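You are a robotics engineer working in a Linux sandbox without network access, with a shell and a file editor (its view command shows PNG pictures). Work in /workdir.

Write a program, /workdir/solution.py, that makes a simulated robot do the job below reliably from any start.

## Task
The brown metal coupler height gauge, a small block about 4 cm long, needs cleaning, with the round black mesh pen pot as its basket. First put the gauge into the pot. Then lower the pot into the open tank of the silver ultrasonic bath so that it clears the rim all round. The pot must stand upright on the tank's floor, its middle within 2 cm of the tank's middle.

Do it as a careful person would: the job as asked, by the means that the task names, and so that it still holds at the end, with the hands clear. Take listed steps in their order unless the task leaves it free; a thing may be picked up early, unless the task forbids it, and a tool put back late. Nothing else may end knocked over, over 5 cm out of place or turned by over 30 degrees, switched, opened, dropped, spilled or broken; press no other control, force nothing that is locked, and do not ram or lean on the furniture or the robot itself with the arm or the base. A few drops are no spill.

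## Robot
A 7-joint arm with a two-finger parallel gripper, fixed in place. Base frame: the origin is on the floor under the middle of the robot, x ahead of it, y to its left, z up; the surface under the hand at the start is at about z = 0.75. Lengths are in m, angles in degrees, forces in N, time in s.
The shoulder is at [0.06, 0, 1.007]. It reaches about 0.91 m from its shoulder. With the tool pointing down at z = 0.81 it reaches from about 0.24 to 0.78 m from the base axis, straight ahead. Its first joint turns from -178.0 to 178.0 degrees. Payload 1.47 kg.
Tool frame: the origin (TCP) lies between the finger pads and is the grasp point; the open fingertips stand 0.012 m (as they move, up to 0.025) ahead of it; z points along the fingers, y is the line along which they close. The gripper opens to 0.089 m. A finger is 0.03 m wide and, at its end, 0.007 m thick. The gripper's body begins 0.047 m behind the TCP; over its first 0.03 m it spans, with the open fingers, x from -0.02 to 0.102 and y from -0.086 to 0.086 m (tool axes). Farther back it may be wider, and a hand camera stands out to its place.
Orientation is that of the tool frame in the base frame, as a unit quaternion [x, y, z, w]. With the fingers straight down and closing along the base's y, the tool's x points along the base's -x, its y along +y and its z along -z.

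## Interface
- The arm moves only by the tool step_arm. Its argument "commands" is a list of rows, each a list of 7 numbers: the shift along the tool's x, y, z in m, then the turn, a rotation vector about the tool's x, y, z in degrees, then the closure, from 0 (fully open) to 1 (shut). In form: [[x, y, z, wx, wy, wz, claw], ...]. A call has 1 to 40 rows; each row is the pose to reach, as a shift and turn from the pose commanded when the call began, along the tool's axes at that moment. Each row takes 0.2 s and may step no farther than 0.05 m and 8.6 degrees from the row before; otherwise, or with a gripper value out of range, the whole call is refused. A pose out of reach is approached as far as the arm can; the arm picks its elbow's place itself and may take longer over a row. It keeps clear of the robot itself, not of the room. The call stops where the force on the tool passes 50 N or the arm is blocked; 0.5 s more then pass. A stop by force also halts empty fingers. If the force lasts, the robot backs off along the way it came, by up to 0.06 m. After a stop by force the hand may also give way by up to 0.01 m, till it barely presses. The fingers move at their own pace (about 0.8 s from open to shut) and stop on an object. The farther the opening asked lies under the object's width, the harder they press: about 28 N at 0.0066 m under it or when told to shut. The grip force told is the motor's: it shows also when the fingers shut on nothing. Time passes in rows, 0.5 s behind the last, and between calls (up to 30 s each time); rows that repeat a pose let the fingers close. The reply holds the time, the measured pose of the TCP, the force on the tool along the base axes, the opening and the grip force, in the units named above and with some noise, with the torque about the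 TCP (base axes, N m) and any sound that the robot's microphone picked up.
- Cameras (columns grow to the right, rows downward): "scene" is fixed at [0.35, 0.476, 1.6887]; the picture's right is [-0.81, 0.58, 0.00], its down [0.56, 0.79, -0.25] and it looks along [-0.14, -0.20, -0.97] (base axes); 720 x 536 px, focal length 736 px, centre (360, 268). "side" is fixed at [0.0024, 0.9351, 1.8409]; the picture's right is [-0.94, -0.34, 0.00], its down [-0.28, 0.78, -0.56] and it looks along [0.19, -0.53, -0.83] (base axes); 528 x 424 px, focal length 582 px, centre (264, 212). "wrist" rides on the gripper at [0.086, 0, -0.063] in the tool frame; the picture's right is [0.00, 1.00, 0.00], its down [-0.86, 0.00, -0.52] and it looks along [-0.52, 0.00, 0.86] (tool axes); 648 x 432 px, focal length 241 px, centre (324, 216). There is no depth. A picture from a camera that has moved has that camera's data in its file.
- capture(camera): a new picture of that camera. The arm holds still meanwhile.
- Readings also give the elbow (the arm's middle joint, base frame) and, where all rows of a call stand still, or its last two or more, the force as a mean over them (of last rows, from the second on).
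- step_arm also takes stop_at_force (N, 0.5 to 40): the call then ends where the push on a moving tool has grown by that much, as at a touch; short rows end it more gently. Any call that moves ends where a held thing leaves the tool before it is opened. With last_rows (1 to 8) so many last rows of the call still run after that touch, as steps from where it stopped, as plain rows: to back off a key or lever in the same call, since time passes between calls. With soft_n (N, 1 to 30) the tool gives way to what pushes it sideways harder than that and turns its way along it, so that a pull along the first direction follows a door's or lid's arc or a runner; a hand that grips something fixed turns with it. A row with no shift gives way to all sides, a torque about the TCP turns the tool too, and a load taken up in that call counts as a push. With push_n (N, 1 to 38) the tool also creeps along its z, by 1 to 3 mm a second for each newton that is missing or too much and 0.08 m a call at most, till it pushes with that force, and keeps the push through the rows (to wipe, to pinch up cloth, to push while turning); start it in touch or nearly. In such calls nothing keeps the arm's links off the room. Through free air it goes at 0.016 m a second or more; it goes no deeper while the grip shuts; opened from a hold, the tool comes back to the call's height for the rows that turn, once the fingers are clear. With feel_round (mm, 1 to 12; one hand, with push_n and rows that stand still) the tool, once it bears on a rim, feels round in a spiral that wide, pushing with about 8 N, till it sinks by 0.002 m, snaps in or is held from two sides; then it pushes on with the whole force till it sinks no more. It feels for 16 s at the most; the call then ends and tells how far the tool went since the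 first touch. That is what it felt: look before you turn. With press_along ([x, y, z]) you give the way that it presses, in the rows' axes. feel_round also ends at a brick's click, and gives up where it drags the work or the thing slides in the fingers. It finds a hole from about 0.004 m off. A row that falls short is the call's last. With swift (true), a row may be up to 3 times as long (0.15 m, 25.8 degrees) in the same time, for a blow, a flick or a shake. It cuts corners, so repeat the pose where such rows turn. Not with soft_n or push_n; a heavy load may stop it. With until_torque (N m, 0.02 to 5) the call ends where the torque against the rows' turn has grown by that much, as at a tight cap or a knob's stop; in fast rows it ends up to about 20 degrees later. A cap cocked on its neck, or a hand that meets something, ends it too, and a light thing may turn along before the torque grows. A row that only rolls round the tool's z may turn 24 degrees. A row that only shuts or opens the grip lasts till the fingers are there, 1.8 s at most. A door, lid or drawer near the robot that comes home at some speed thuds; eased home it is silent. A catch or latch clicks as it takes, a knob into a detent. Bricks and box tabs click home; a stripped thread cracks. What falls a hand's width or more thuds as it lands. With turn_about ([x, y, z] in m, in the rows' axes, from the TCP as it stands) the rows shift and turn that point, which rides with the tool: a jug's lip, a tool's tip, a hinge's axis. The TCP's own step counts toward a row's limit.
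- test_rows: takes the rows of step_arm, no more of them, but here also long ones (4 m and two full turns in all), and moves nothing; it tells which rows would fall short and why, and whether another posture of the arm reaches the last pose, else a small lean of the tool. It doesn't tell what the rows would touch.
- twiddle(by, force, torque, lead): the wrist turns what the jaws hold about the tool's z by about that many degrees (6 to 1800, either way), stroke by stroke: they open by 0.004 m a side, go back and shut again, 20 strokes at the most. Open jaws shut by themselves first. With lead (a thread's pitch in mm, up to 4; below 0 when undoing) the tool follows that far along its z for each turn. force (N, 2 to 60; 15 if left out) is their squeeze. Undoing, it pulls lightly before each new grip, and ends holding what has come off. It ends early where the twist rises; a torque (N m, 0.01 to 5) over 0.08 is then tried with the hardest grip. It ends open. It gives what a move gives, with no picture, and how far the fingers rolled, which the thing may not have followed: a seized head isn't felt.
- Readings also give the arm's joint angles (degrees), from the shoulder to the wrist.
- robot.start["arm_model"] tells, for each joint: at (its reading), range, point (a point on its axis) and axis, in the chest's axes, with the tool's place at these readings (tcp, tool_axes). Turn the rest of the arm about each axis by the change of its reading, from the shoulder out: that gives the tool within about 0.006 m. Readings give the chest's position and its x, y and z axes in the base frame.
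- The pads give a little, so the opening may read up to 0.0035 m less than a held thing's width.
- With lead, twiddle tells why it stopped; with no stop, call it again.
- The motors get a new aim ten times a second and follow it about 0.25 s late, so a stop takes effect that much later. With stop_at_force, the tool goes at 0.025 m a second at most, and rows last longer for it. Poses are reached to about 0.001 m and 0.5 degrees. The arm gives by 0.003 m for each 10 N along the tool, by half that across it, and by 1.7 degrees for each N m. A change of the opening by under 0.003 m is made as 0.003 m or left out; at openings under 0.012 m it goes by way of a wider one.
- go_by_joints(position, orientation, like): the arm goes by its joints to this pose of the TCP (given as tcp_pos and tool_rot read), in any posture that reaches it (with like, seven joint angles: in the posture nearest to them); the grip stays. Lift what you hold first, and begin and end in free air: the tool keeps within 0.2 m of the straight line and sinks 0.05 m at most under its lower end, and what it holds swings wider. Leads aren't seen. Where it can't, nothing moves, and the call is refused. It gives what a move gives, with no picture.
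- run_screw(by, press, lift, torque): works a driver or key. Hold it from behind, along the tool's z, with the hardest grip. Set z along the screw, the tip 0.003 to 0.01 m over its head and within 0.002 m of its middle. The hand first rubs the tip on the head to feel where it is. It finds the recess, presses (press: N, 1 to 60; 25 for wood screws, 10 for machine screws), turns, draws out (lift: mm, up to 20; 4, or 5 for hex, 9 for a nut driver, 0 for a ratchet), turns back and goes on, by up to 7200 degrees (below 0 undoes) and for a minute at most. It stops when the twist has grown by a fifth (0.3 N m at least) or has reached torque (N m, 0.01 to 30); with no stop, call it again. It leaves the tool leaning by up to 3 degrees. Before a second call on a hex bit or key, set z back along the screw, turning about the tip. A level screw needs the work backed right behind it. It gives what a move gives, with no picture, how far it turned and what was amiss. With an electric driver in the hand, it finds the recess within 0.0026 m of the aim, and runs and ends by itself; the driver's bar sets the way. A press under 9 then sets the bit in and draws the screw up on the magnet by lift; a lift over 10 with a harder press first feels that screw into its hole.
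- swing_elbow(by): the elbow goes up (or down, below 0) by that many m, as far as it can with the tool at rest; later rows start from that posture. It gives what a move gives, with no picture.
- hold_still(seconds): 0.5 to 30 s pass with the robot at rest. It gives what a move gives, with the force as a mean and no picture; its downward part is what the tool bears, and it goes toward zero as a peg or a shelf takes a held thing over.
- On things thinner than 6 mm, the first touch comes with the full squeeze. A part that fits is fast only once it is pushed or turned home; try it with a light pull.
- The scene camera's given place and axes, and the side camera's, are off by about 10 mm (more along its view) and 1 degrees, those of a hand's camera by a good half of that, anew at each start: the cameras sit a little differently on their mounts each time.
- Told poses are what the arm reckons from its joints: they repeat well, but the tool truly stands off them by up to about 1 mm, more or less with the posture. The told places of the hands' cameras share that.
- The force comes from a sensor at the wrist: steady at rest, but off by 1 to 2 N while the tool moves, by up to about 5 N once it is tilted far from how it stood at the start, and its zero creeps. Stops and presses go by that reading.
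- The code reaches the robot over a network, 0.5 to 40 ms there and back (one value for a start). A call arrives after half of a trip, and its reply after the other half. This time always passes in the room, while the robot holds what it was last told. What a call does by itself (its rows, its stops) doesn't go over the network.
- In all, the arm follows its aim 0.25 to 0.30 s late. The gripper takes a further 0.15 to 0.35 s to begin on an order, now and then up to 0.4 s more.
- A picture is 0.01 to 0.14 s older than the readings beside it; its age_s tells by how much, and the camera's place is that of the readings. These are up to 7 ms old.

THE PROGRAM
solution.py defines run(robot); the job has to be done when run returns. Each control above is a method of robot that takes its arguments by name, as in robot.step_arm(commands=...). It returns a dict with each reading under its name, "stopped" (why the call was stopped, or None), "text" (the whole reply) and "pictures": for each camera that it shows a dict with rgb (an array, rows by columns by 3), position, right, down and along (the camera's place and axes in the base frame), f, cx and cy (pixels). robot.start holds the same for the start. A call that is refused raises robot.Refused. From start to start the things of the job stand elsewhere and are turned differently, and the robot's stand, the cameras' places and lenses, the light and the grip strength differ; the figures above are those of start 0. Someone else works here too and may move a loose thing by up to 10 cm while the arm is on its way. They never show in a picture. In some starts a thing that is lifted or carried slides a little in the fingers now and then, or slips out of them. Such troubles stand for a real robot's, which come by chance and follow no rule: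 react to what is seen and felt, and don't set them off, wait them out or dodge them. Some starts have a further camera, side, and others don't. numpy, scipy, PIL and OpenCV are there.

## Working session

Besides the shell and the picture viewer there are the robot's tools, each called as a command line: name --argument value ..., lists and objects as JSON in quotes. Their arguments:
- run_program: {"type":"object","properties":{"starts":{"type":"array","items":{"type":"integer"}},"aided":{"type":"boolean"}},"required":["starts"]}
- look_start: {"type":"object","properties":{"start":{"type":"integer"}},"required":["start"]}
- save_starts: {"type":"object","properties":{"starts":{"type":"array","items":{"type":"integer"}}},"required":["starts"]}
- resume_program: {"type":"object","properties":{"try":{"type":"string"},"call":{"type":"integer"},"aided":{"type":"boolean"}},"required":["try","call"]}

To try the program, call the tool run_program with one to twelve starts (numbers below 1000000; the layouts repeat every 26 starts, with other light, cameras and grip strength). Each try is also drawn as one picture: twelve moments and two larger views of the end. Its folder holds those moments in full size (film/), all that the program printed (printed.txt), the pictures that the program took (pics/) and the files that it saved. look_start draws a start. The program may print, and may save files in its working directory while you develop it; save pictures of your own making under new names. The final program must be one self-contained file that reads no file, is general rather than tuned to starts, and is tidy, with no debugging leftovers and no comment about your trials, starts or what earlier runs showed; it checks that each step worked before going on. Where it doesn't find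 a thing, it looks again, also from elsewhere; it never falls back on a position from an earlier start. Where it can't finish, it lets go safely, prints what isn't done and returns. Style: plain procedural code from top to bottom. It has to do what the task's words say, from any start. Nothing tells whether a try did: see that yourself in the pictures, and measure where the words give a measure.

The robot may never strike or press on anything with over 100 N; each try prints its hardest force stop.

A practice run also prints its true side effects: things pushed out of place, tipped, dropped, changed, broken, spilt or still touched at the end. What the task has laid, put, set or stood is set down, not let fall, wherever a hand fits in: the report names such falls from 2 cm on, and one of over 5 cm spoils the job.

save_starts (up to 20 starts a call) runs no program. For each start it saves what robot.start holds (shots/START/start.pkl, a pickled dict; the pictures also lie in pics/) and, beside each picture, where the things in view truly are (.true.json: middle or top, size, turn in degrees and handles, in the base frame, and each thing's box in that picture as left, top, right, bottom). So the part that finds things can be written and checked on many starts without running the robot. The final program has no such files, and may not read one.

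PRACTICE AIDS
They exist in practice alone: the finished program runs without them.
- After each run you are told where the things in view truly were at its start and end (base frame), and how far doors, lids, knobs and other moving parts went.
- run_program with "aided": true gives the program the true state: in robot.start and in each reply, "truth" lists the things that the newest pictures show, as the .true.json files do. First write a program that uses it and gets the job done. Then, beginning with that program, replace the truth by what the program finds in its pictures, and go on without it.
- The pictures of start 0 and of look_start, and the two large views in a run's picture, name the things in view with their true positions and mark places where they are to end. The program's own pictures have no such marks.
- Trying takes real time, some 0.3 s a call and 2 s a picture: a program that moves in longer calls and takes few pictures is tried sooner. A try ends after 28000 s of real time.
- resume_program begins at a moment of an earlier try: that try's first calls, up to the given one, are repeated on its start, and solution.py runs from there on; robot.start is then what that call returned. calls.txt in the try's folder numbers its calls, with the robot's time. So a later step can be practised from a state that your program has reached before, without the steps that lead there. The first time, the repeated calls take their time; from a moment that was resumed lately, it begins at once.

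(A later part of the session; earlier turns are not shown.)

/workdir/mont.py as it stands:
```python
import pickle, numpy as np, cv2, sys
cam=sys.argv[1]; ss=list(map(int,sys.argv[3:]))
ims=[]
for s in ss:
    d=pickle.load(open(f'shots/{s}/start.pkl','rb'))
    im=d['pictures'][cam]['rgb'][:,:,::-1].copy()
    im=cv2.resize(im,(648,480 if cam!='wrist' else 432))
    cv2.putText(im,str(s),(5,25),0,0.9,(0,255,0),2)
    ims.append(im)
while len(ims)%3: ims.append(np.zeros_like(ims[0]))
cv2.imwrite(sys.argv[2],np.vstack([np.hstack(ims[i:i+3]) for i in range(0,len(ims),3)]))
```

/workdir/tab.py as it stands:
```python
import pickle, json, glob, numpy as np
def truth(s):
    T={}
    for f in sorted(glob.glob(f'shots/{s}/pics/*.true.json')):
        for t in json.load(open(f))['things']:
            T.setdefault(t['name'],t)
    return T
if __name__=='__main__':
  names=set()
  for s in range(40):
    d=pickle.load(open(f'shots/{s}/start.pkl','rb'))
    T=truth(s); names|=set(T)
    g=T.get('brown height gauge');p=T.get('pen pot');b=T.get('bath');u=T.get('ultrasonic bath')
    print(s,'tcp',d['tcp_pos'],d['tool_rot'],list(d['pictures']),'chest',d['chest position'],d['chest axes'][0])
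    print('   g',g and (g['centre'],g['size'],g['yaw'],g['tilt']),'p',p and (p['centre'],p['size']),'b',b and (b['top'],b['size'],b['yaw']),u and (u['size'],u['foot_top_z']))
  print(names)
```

View /workdir/m1.png

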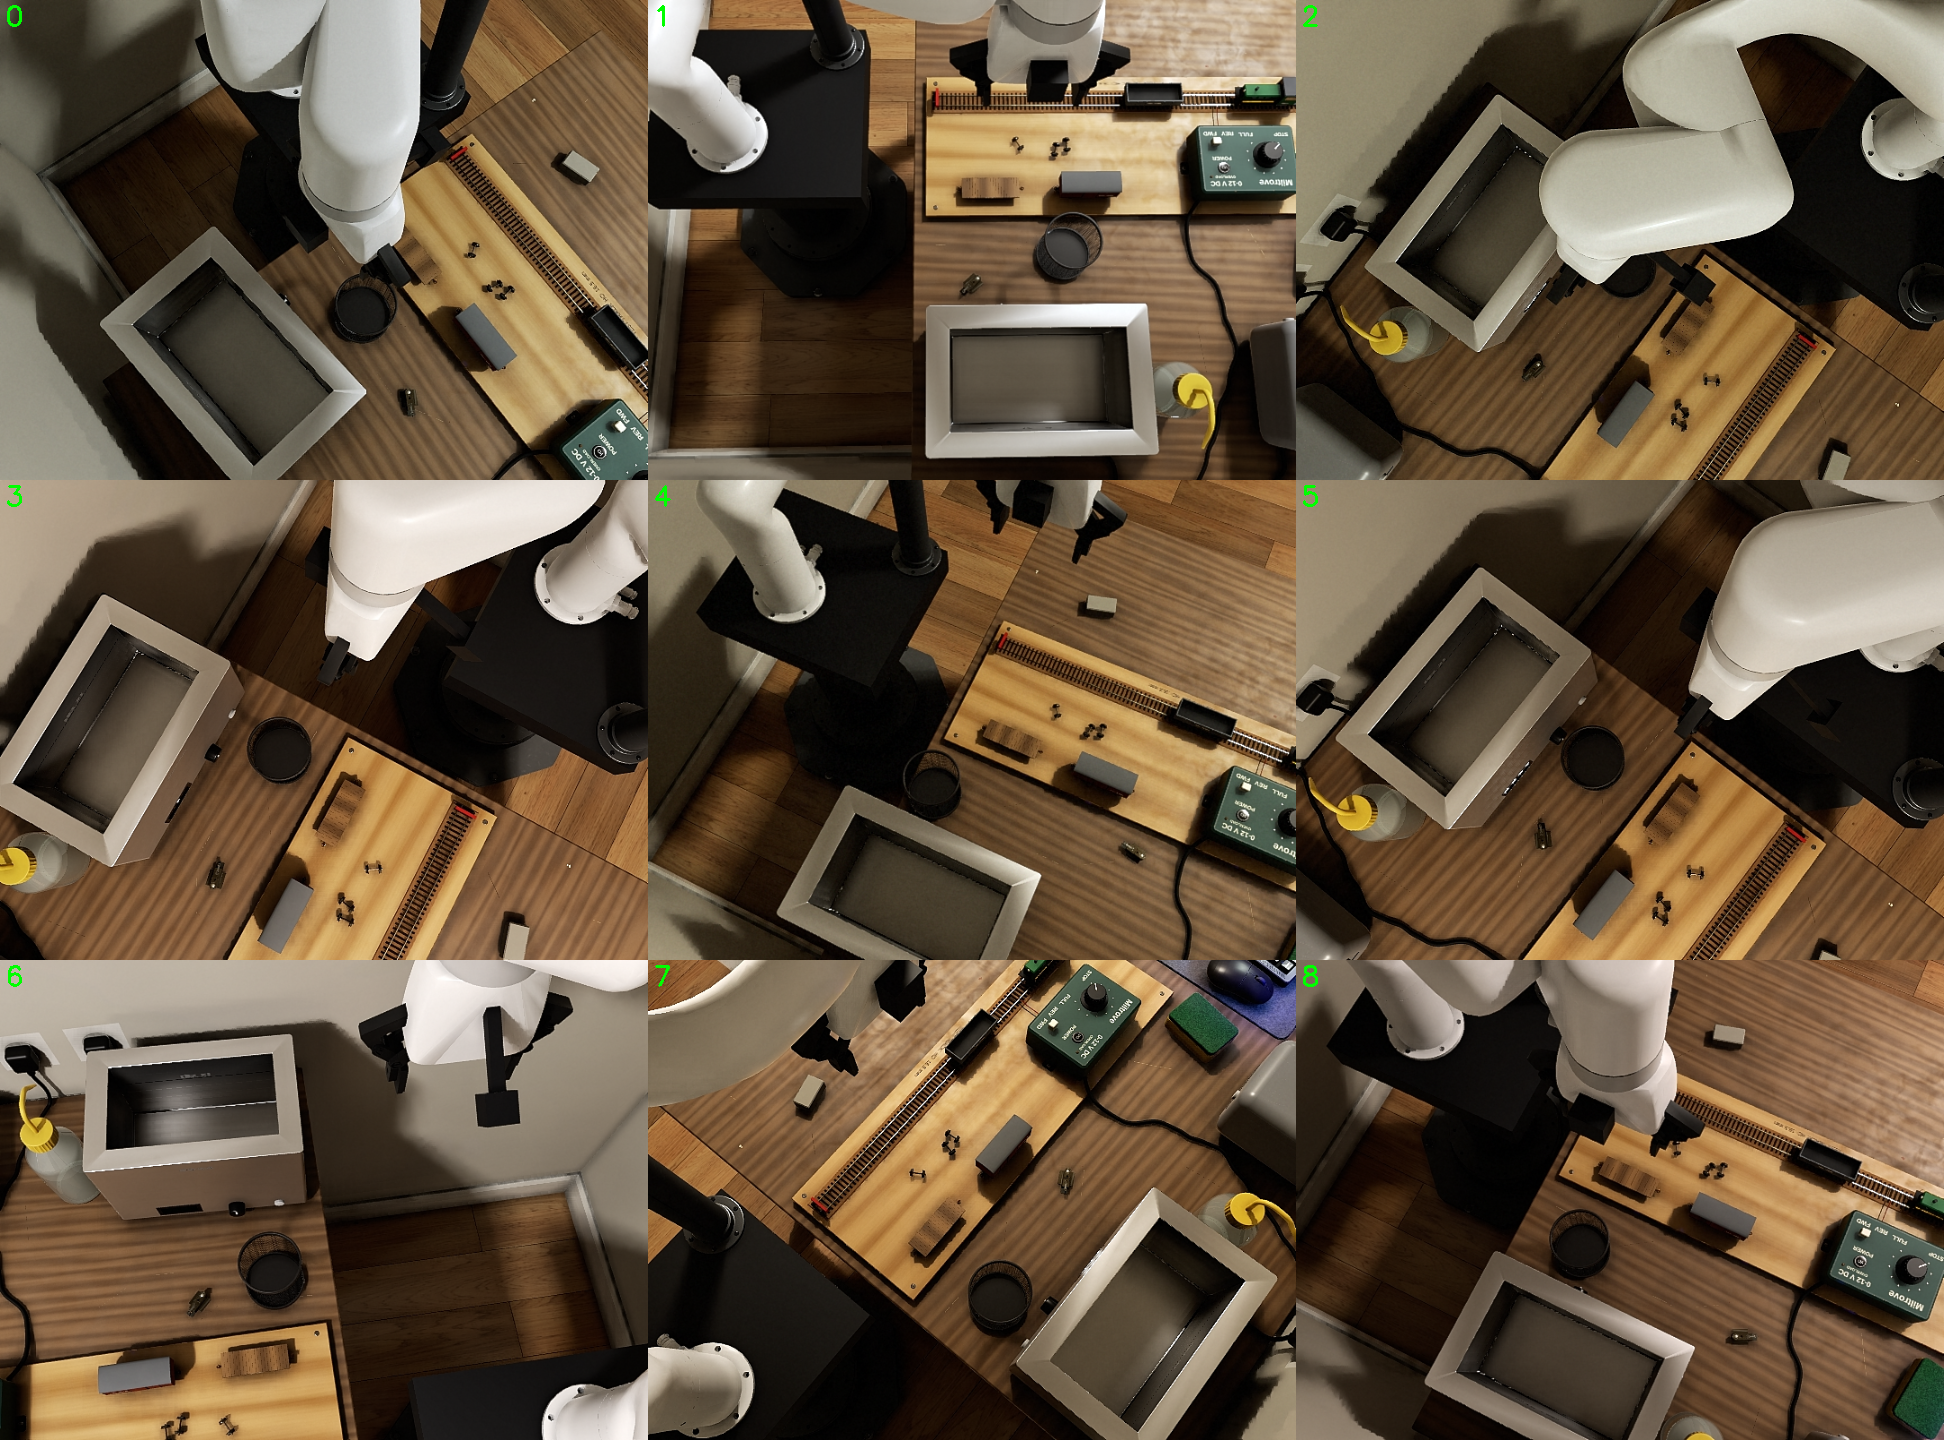

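View /workdir/m2.png

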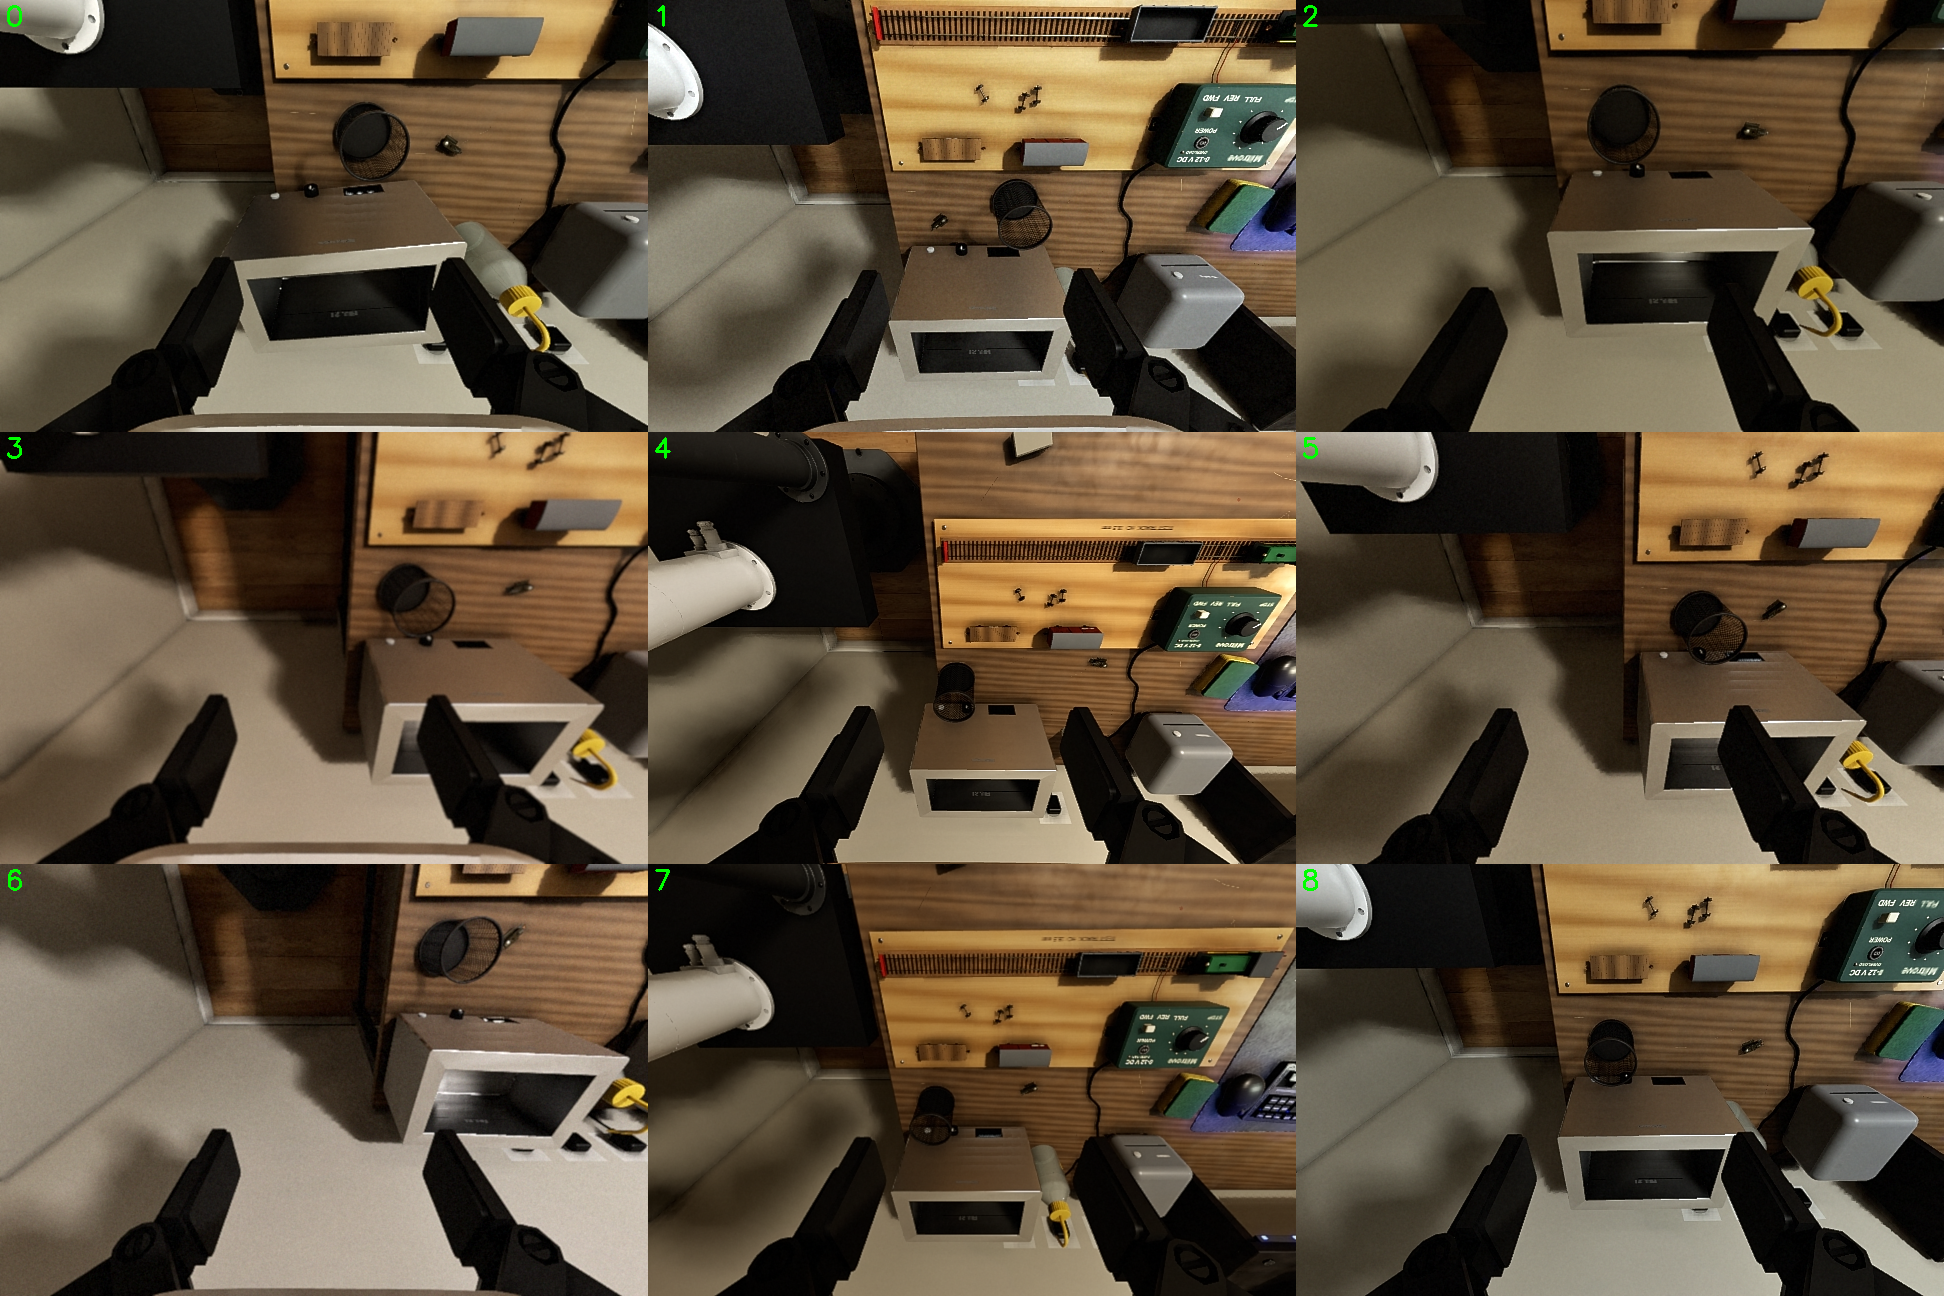

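```bash
cd /workdir; cat > maps.py <<'E'
import numpy as np, cv2
from tab import truth
ims=[]
for s in range(26):
    T=truth(s)
    try:
        for k,v in truth(s+26).items(): T.setdefault(k,v)
    except Exception: pass
    im=np.full((390,330,3),255,np.uint8)
    P=lambda x,y:(int((x-0.05)*550),int((0.85-y)*550))
    for n,t in T.items():
        if 'size' not in t: continue
        c=t.get('centre',t.get('top')); a=np.radians(t['yaw']); sx,sy=t['size'][:2]
        col={'brown height gauge':(0,0,255),'pen pot':(0,0,0),'wash bottle':(0,180,220)}.get(n,(150,100,50))
        if n=='pen pot': cv2.circle(im,P(*c[:2]),22,col,1); continue
        if n=='bath': sx,sy=0.27,0.176
        pts=[P(c[0]+i*sx/2*np.cos(a)-j*sy/2*np.sin(a),c[1]+i*sx/2*np.sin(a)+j*sy/2*np.cos(a)) for i,j in((1,1),(1,-1),(-1,-1),(-1,1))]
        cv2.polylines(im,[np.array(pts)],True,col,1)
    cv2.putText(im,str(s),(5,25),0,0.8,(0,128,0),2); cv2.rectangle(im,(0,0),(329,389),(0,0,0))
    ims.append(im)
    w=T.get('wash bottle'); pl=T.get('ultrasonic bath plug'); v=T.get('goods van')
    print(s,w and (w['centre'],w['yaw']),pl and pl['centre'],v and v['centre'])
while len(ims)%7: ims.append(np.zeros_like(ims[0]))
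cv2.imwrite('m3.png',np.vstack([np.hstack(ims[i:i+7]) for i in range(0,len(ims),7)]))
E
python3 maps.py; python3 mont.py side m1.png 9 10 11 12 15 16 22 23 24
```

```text
0 ([0.429, 0.605, 0.855], 180.0) [0.577, 0.54, 0.86] [0.11, 0.52, 0.787]
1 None None [0.16, 0.57, 0.787]
2 ([0.479, 0.655, 0.855], 180.0) [0.627, 0.59, 0.86] [0.16, 0.57, 0.787]
3 None None [0.21, 0.62, 0.787]
4 None None [0.16, 0.62, 0.787]
5 ([0.479, 0.655, 0.855], 180.0) None [0.16, 0.57, 0.787]
6 None None [0.21, 0.57, 0.787]
7 None None [0.16, 0.52, 0.787]
8 None None [0.16, 0.57, 0.787]
9 None None [0.16, 0.62, 0.787]
10 None None [0.16, 0.52, 0.787]
11 None None [0.16, 0.57, 0.787]
12 None None None
13 None None [0.16, 0.57, 0.787]
14 None None [0.16, 0.57, 0.787]
15 None None [0.16, 0.57, 0.787]
16 None None None
17 ([0.429, 0.655, 0.855], 180.0) [0.577, 0.59, 0.86] [0.11, 0.57, 0.787]
18 None None [0.11, 0.57, 0.787]
19 None None [0.11, 0.57, 0.787]
20 ([0.479, 0.655, 0.855], 180.0) [0.627, 0.59, 0.86] [0.16, 0.57, 0.787]
21 None None [0.21, 0.62, 0.787]
22 None None None
23 ([0.479, 0.655, 0.855], 180.0) None [0.16, 0.57, 0.787]
24 None None [0.21, 0.62, 0.787]
25 None None None
```

View /workdir/m3.png

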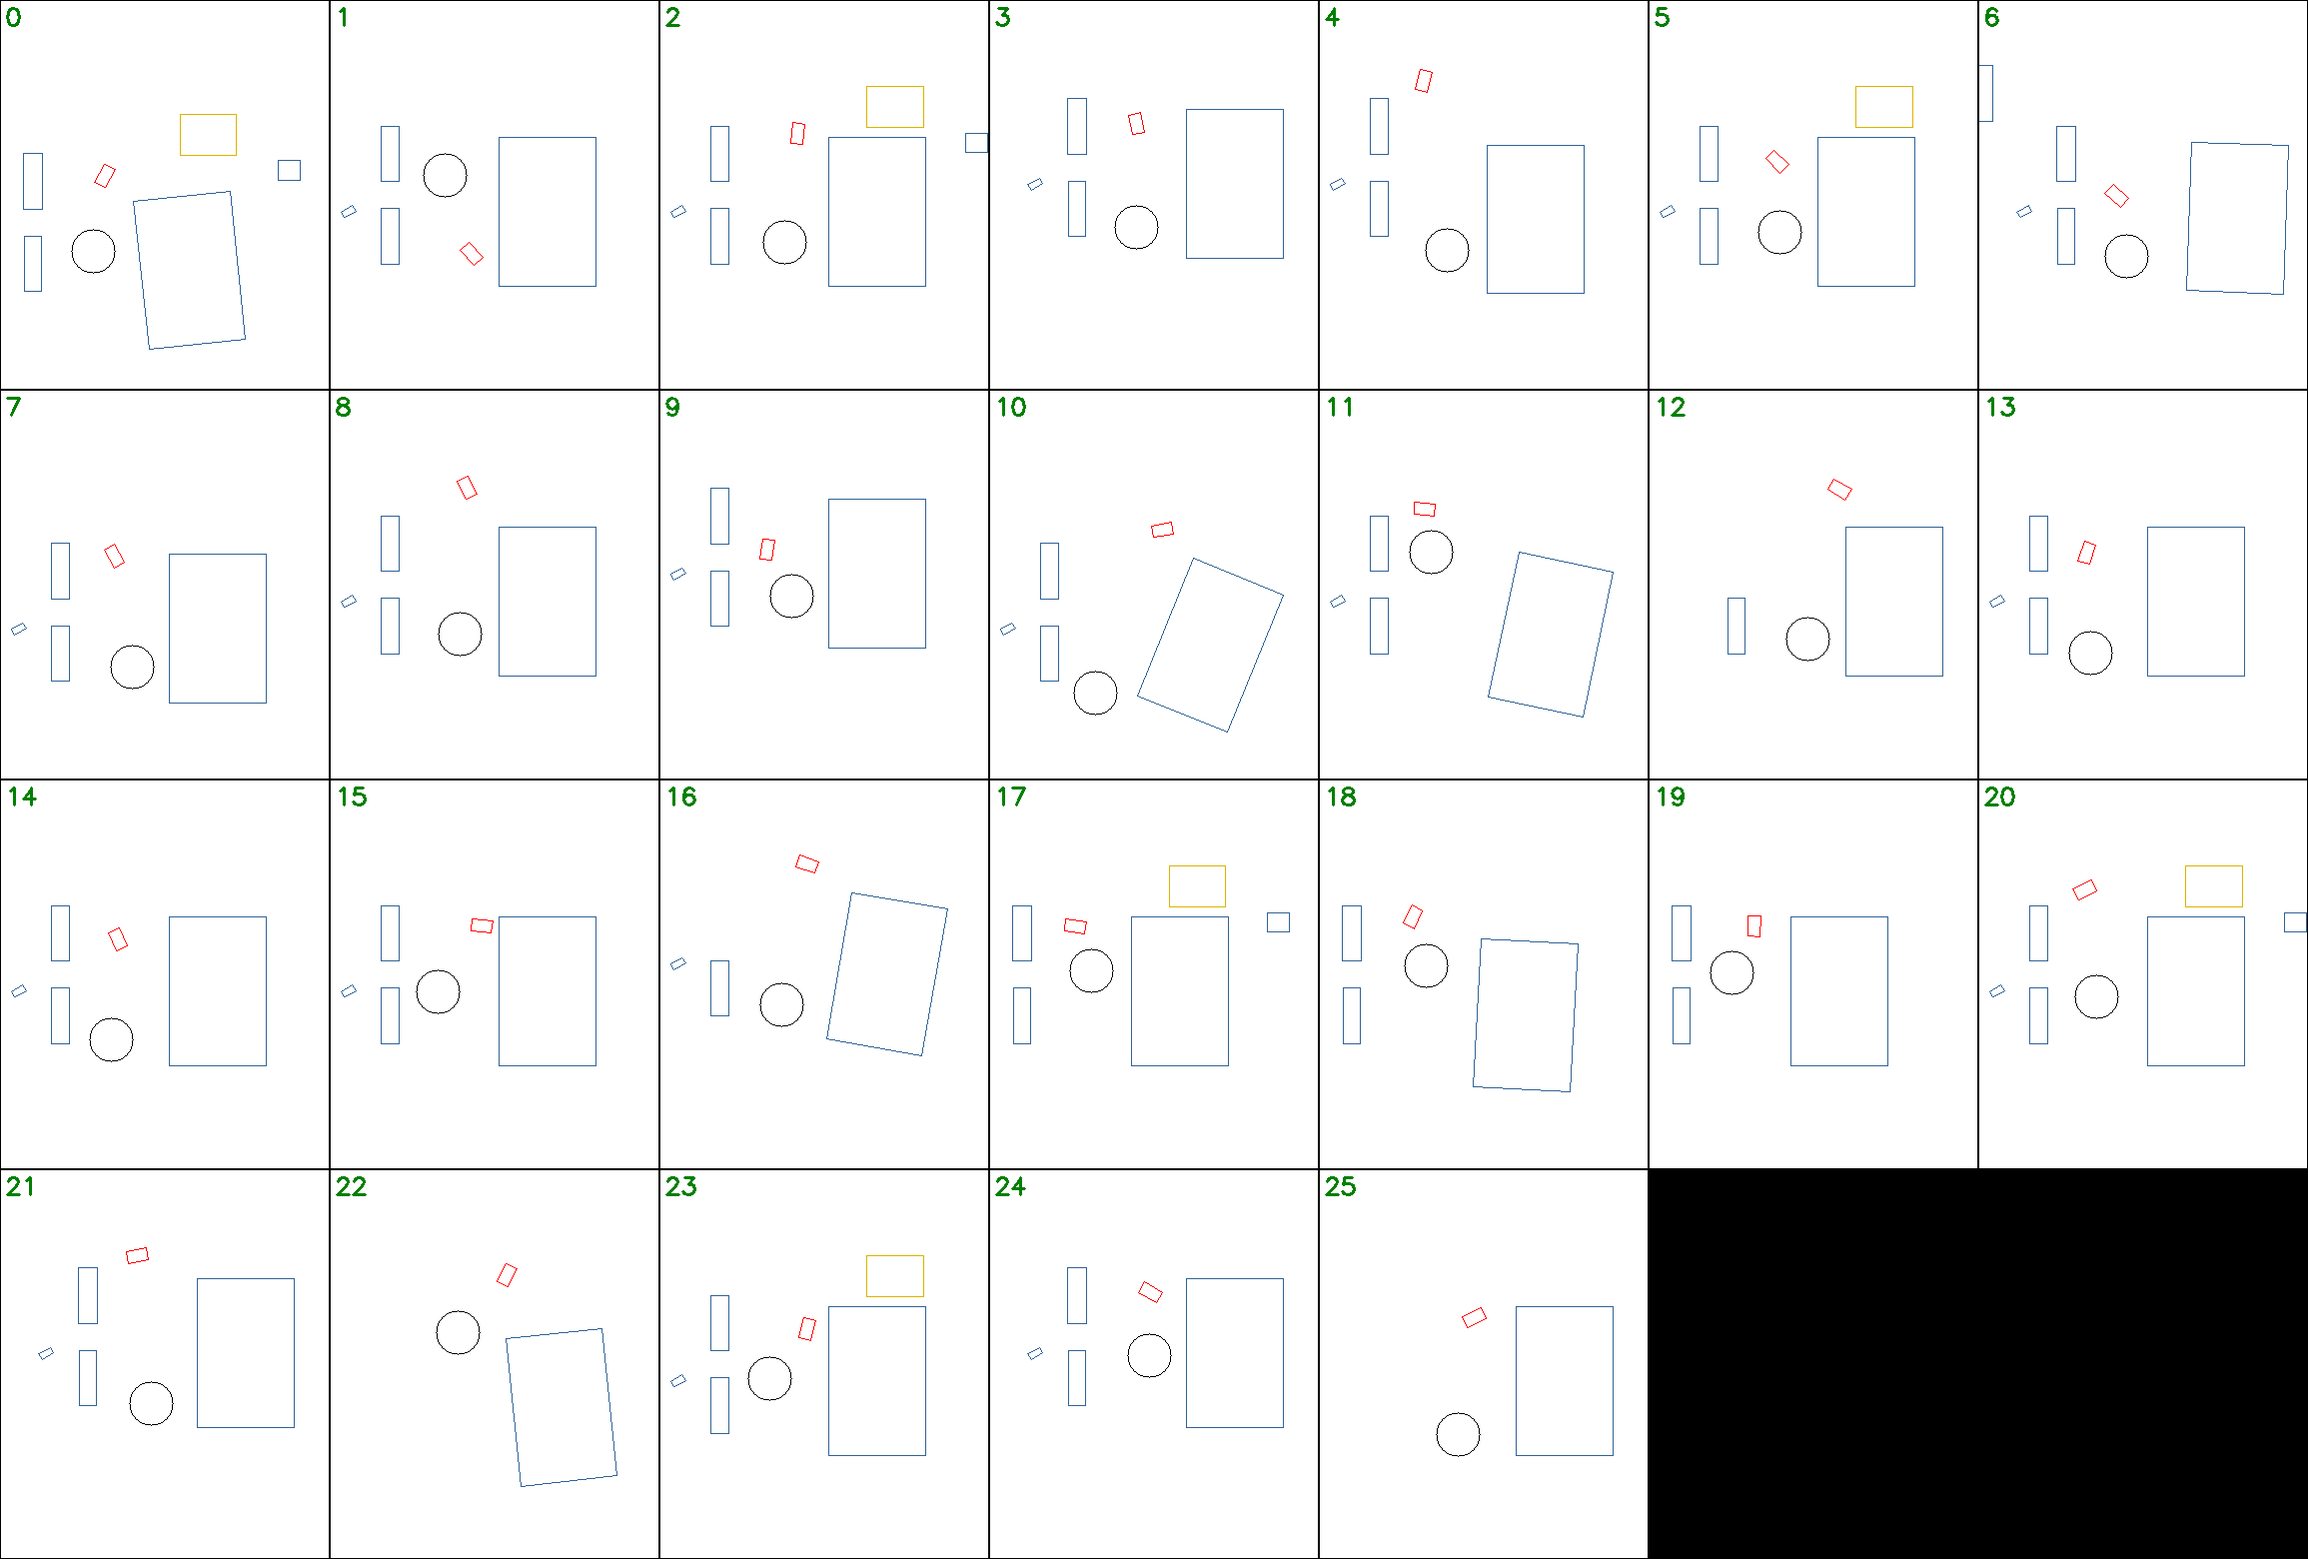

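View /workdir/m1.png

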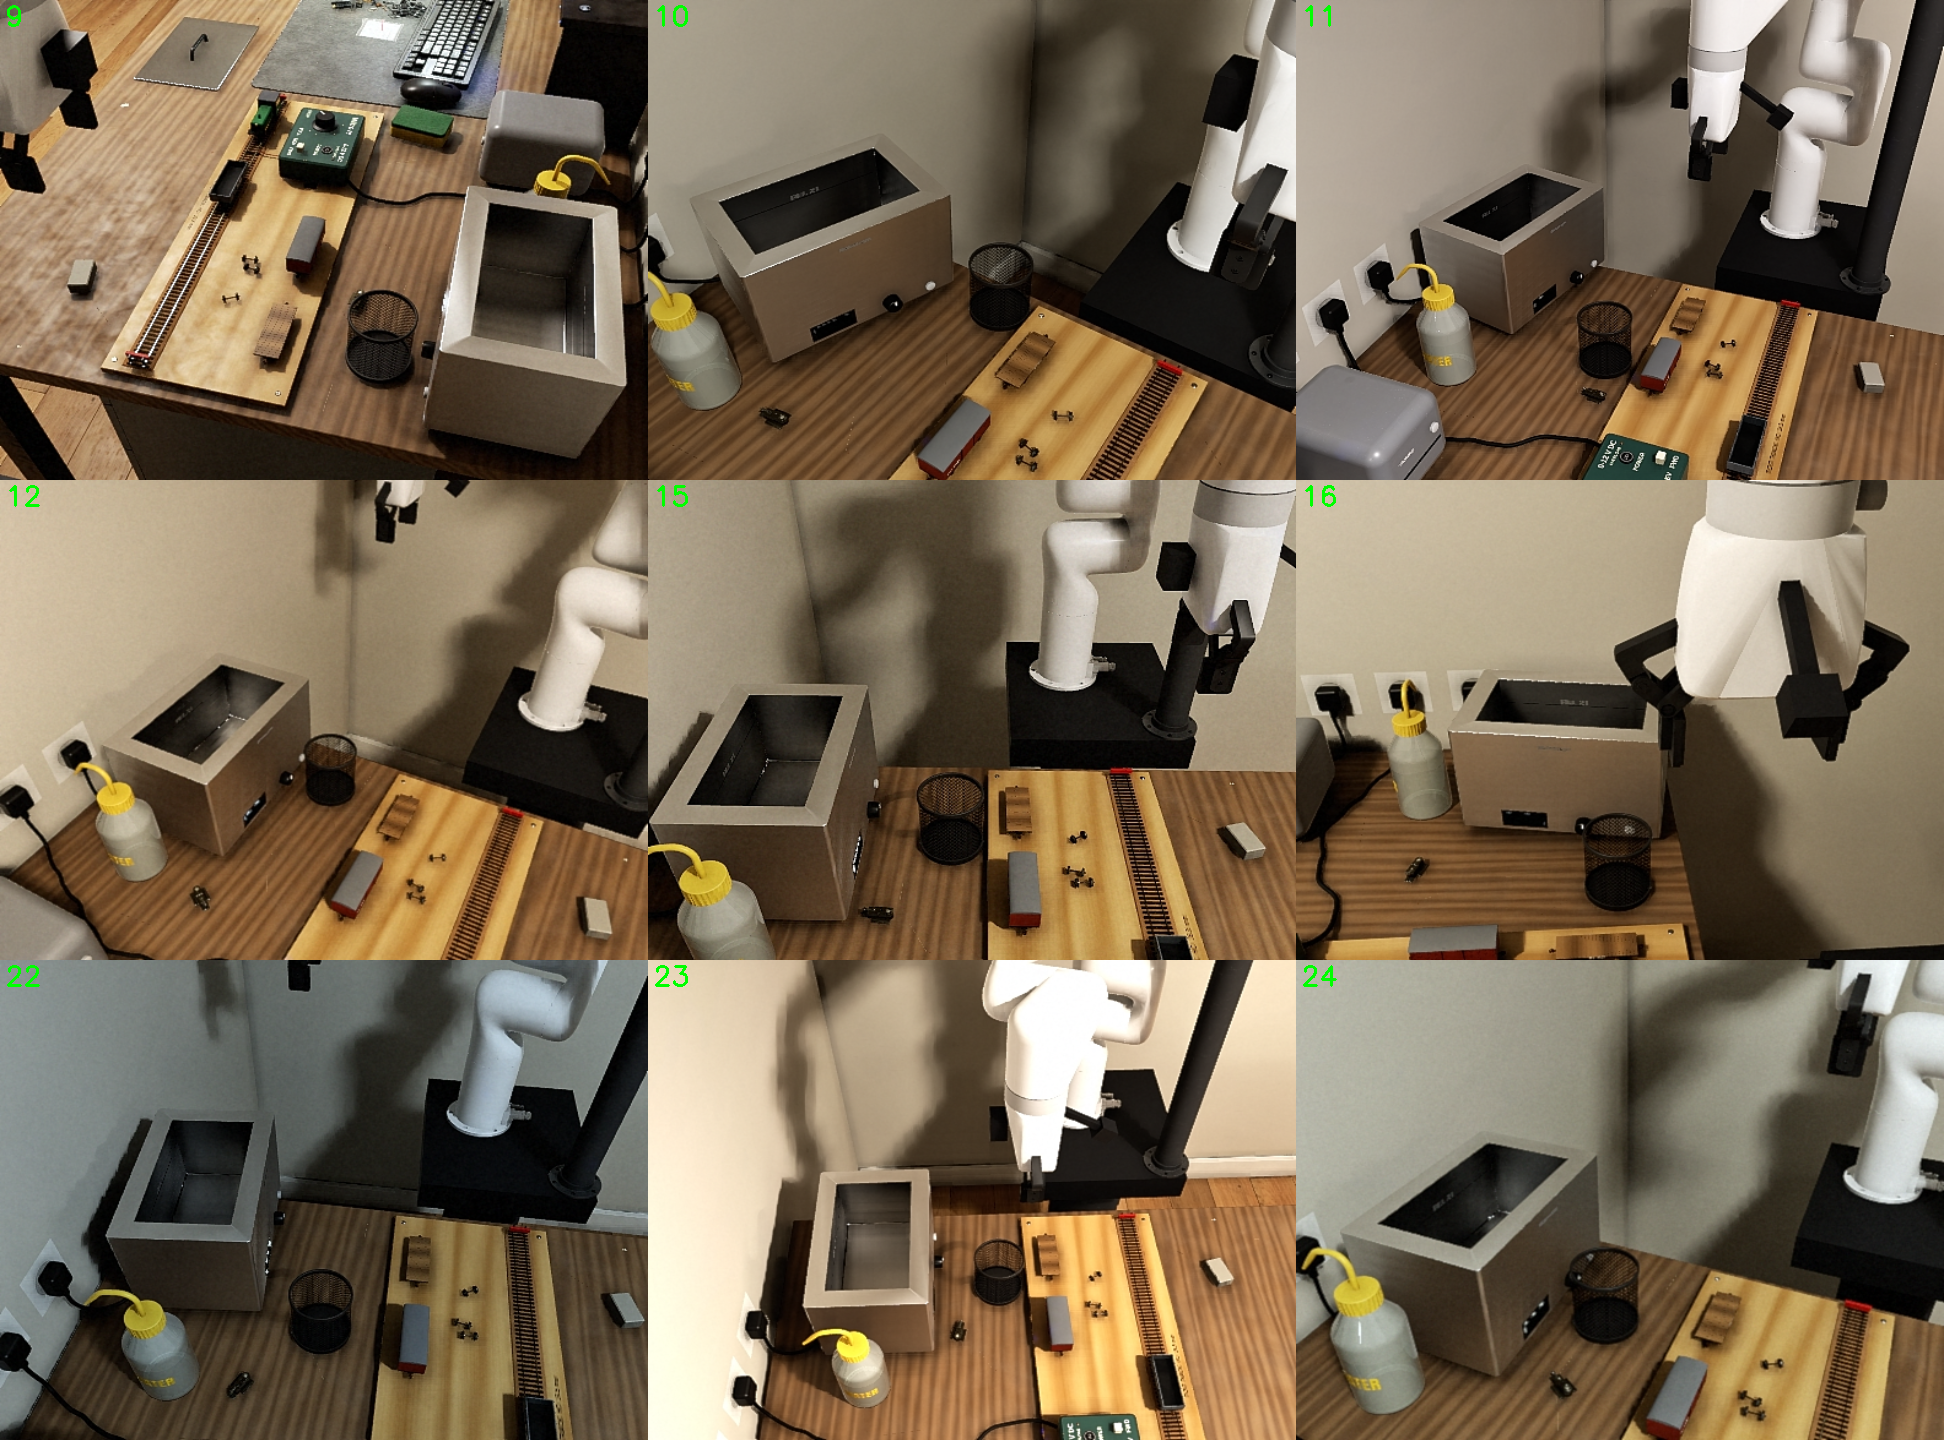

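```bash
cd /workdir; mkdir -p dev; cat > dev/base.py <<'E'
import numpy as np, cv2, pickle, time
from scipy.spatial.transform import Rotation as Rot
S={}
def down(yaw, tilt=0.0, about=None):
    """yaw 0: closing along base y, camera on the -x side"""
    R=Rot.from_euler('z',yaw,degrees=True)*Rot.from_quat([0,1,0,0])
    return R*Rot.from_euler('y',tilt,degrees=True)
def note(r):
    S['r']=r; S['p']=np.array(r['tcp_pos']); S['R']=Rot.from_quat(r['tool_rot']); return r
def move(robot,p,R=None,claw=None,step=0.04,turn=8.0,hold=1,**kw):
    if claw is None: claw=S['claw']
    S['claw']=claw
    while True:
        p0,R0=S['p'],S['R']
        if R is None: R=R0
        d=R0.inv().apply(np.array(p)-p0); w=np.degrees((R0.inv()*R).as_rotvec())
        n=max(1,int(np.ceil(max(np.linalg.norm(d)/step,np.linalg.norm(w)/turn))))
        rows=[[*map(float,d*k/n),*map(float,w*k/n),claw] for k in range(1,n+1)]
        rows+=[rows[-1]]*hold
        r=note(robot.step_arm(commands=rows[:40],**kw))
        if r['stopped'] or n<=40: return r
def show(tag,r):
    print(tag,r['time_s'],r['tcp_pos'],r['tool_rot'],'F',r['ft_force'],'T',r['ft_torque'],'w',r['gripper_width'],r['grasp_force'],r['stopped'],list(r.get('pictures',{})))
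def snap(robot,name,cam='wrist'):
    r=robot.capture(camera=cam)
    pickle.dump(r,open(name+'.pkl','wb'))
    return r
def thing(r,n):
    for t in r['truth']:
        if t['name']==n: return t
E
cat > dev/e1.py <<'E'
def run(robot):
    note(robot.start); S['claw']=0
    print(robot.start['truth'])
    g=np.array(thing(robot.start,'brown height gauge')['centre']); p=np.array(thing(robot.start,'pen pot')['centre'])
    r=move(robot,[g[0],g[1],1.06],down(0)); print(r['text']); print(r.keys())
    r=snap(robot,'a'); print(r['text']); print(r.keys())
    show('m',move(robot,[g[0],g[1],0.9],down(0))); snap(robot,'b')
    show('m',move(robot,[g[0],g[1],0.83],down(0))); snap(robot,'c')
    show('m',move(robot,[g[0],g[1],0.80],down(0),claw=0.5)); snap(robot,'d')
    show('m',move(robot,[g[0],g[1],0.80],down(62),claw=0.5)); snap(robot,'e')
    show('m',move(robot,[g[0],g[1],0.785],down(62),claw=0.5)); snap(robot,'f')
    show('m',move(robot,[g[0],g[1],0.95],down(0)))
    for c in (0.55,0.65,0.7,0.75,0.85,1.0):
        show('c%g'%c,move(robot,[p[0],p[1],0.88],down(0),claw=c,hold=5))
        r=move(robot,[p[0],p[1],0.78],down(0),step=0.003,stop_at_force=4); show('probe',r); print(r['text'])
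        snap(robot,'pr%g'%c,'side')
        show('up',move(robot,[p[0],p[1],0.88],down(0)))
E
cat dev/base.py dev/e1.py > solution.py
```

```text
(no output)
```

run_program --starts '[0]' --aided true

```text
start 0: the program ran to its end; ended at 59 s after 37 calls; force stops 0; side effects: none; picture: runs/003_start0/film.png
truly, at the start (base frame, m): brown height gauge middle [0.241, 0.53, 0.756], turned 62.0 degrees; pen pot middle [0.22, 0.393, 0.799], turned -4.0 degrees; bath top [0.395, 0.358, 0.81], turned -84.0 degrees; ultrasonic bath middle [0.395, 0.358, 0.84], turned -84.0 degrees; ultrasonic bath timer knob middle [0.303, 0.314, 0.782], turned to 0.0 degrees (shut 0.0, open 270.0); flat wagon middle [0.11, 0.37, 0.772], turned -90.0 degrees; ultrasonic bath power button middle [0.316, 0.254, 0.776], slid to -0.0 (shut 0.0, open 0.002); goods van middle [0.11, 0.52, 0.787], turned -90.0 degrees; wheelset middle [0.034, 0.415, 0.768], turned -59.0 degrees; wheelset middle [0.044, 0.474, 0.768], turned -102.0 degrees; wheelset middle [0.036, 0.492, 0.768], turned -86.0 degrees; wash bottle middle [0.429, 0.605, 0.855], turned 180.0 degrees; ultrasonic bath cord middle [0.525, 0.507, 0.779]; ultrasonic bath plug middle [0.577, 0.54, 0.86], turned -90.0 degrees
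truly, at the end (base frame, m): brown height gauge middle [0.241, 0.53, 0.756], turned 62.0 degrees; pen pot middle [0.22, 0.393, 0.799], turned -5.0 degrees; bath top [0.395, 0.358, 0.81], turned -83.0 degrees; ultrasonic bath timer knob middle [0.303, 0.313, 0.782], turned to 0.0 degrees (shut 0.0, open 270.0); flat wagon middle [0.11, 0.37, 0.772], turned -90.0 degrees; ultrasonic bath middle [0.395, 0.358, 0.84], turned -83.0 degrees; goods van middle [0.11, 0.52, 0.787], turned -90.0 degrees; ultrasonic bath power button middle [0.316, 0.254, 0.776], slid to -0.0 (shut 0.0, open 0.002); wheelset middle [0.034, 0.415, 0.768], turned -59.0 degrees; wheelset middle [0.044, 0.474, 0.768], turned -102.0 degrees; wheelset middle [0.036, 0.492, 0.768], turned -86.0 degrees; wash bottle middle [0.429, 0.605, 0.855], turned 180.0 degrees; ultrasonic bath cord middle [0.525, 0.507, 0.779]; throttle cord middle [0.375, 0.691, 0.761]; throttle power key middle [0.091, 0.72, 0.81], slid to -0.0 (shut 0.0, open 0.002); open wagon middle [-0.04, 0.63, 0.785], turned -90.0 degrees
truly, parts that move: ultrasonic bath timer knob turns from 0 (shut) to 270 (open) degrees: 0 at the start, 0 to 0 on the way, 0 at the end; ultrasonic bath power button slides from 0 (shut) to 2 (open) mm: -0 at the start, -0 to -0 on the way, -0 at the end; label printer power button slides from 0 (shut) to 2 (open) mm: -0 at the start, -0 to -0 on the way, -0 at the end; throttle power key slides from 0 (shut) to 2 (open) mm: -0 at the start, -0 to -0 on the way, -0 at the end; direction slider slides from 0 (shut) to 18 (open) mm: 18 at the start, 18 to 18 on the way, 18 at the end; goods van axle turns from 0 (shut) to 360 (open) degrees: -0 at the start, -0 to -0 on the way, -0 at the end; goods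 van axle turns from 0 (shut) to 360 (open) degrees: -0 at the start, -0 to -0 on the way, -0 at the end
.0], [0.0, 1.0, 0.0], [0.0, 0.0, 1.0]]
stopped in row 22: the force on the tool changed by as much as was asked; the commanded pose now lies on the row's line, as far along as the tool got
up 42.3 [0.2197, 0.3915, 0.8792] [-0.001, 1.0, 0.001, 0.0] F [0.0, -0.1, 0.2] T [0.01, -0.01, 0.0] w 0.0217 0.1 None []
c0.85 44.0 [0.2201, 0.3938, 0.8801] [-0.001, 1.0, 0.001, 0.0] F [-0.1, -0.1, 0.3] T [0.02, -0.02, 0.0] w 0.0137 0.0 None []
probe 49.3 [0.2195, 0.3932, 0.8187] [0.001, 1.0, -0.001, -0.002] F [-0.1, -0.7, 1.5] T [0.03, 0.0, 0.01] w 0.0137 0.1 stopped in row 24: the force on the tool changed by as much as was asked; the commanded pose now lies on the row's line, as far along as the tool got []
time_s: 49.3
tcp_pos: [0.2195, 0.3932, 0.8187]
tool_rot: [0.001, 1.0, -0.001, -0.002]
ft_force: [-0.1, -0.7, 1.5]
ft_torque: [0.03, 0.0, 0.01]
gripper_width: 0.0137
grasp_force: 0.1
joint angles: [55.3, 5.9, 12.5, 137.4, -1.9, 37.1, -110.7]
elbow: [0.0969, 0.0728, 1.293]
joints allow a turn about the tool's z of: [290.0, -60.0]
chest position: [0.0001, -0.0, 1.0071]
chest axes: [[1.0, 0.0, 0.0], [0.0, 1.0, 0.0], [0.0, 0.0, 1.0]]
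stopped in row 24: the force on the tool changed by as much as was asked; the commanded pose now lies on the row's line, as far along as the tool got
up 50.5 [0.2199, 0.3924, 0.8795] [0.001, 1.0, -0.002, -0.002] F [-0.2, 0.1, 0.1] T [-0.01, -0.03, 0.0] w 0.0137 0.1 None []
c1 52.3 [0.2204, 0.3934, 0.8797] [0.001, 1.0, -0.001, 0.004] F [-0.2, 0.2, 0.2] T [-0.02, -0.04, 0.0] w 0.0 23.0 None []
probe 57.7 [0.2201, 0.3935, 0.8154] [0.001, 1.0, 0.001, 0.001] F [-0.4, -0.1, 0.7] T [0.0, -0.06, -0.01] w 0.0 23.1 stopped in row 24: the force on the tool changed by as much as was asked; the commanded pose now lies on the row's line, as far along as the tool got []
time_s: 57.7
tcp_pos: [0.2201, 0.3935, 0.8154]
tool_rot: [0.001, 1.0, 0.001, 0.001]
ft_force: [-0.4, -0.1, 0.7]
ft_torque: [0.0, -0.06, -0.01]
gripper_width: 0.0
grasp_force: 23.1
joint angles: [54.3, 6.3, 13.5, 137.6, -2.5, 36.1, -110.1]
elbow: [0.099, 0.075, 1.293]
joints allow a turn about the tool's z of: [290.0, -60.0]
chest position: [0.0001, -0.0, 1.0071]
chest axes: [[1.0, 0.0, 0.0], [0.0, 1.0, 0.0], [0.0, 0.0, 1.0]]
stopped in row 24: the force on the tool changed by as much as was asked; the commanded pose now lies on the row's line, as far along as the tool got
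up 58.9 [0.2197, 0.3922, 0.8807] [0.001, 1.0, 0.002, 0.001] F [-0.2, 0.2, 0.3] T [-0.03, -0.04, 0.0] w 0.0 22.8 None []
```

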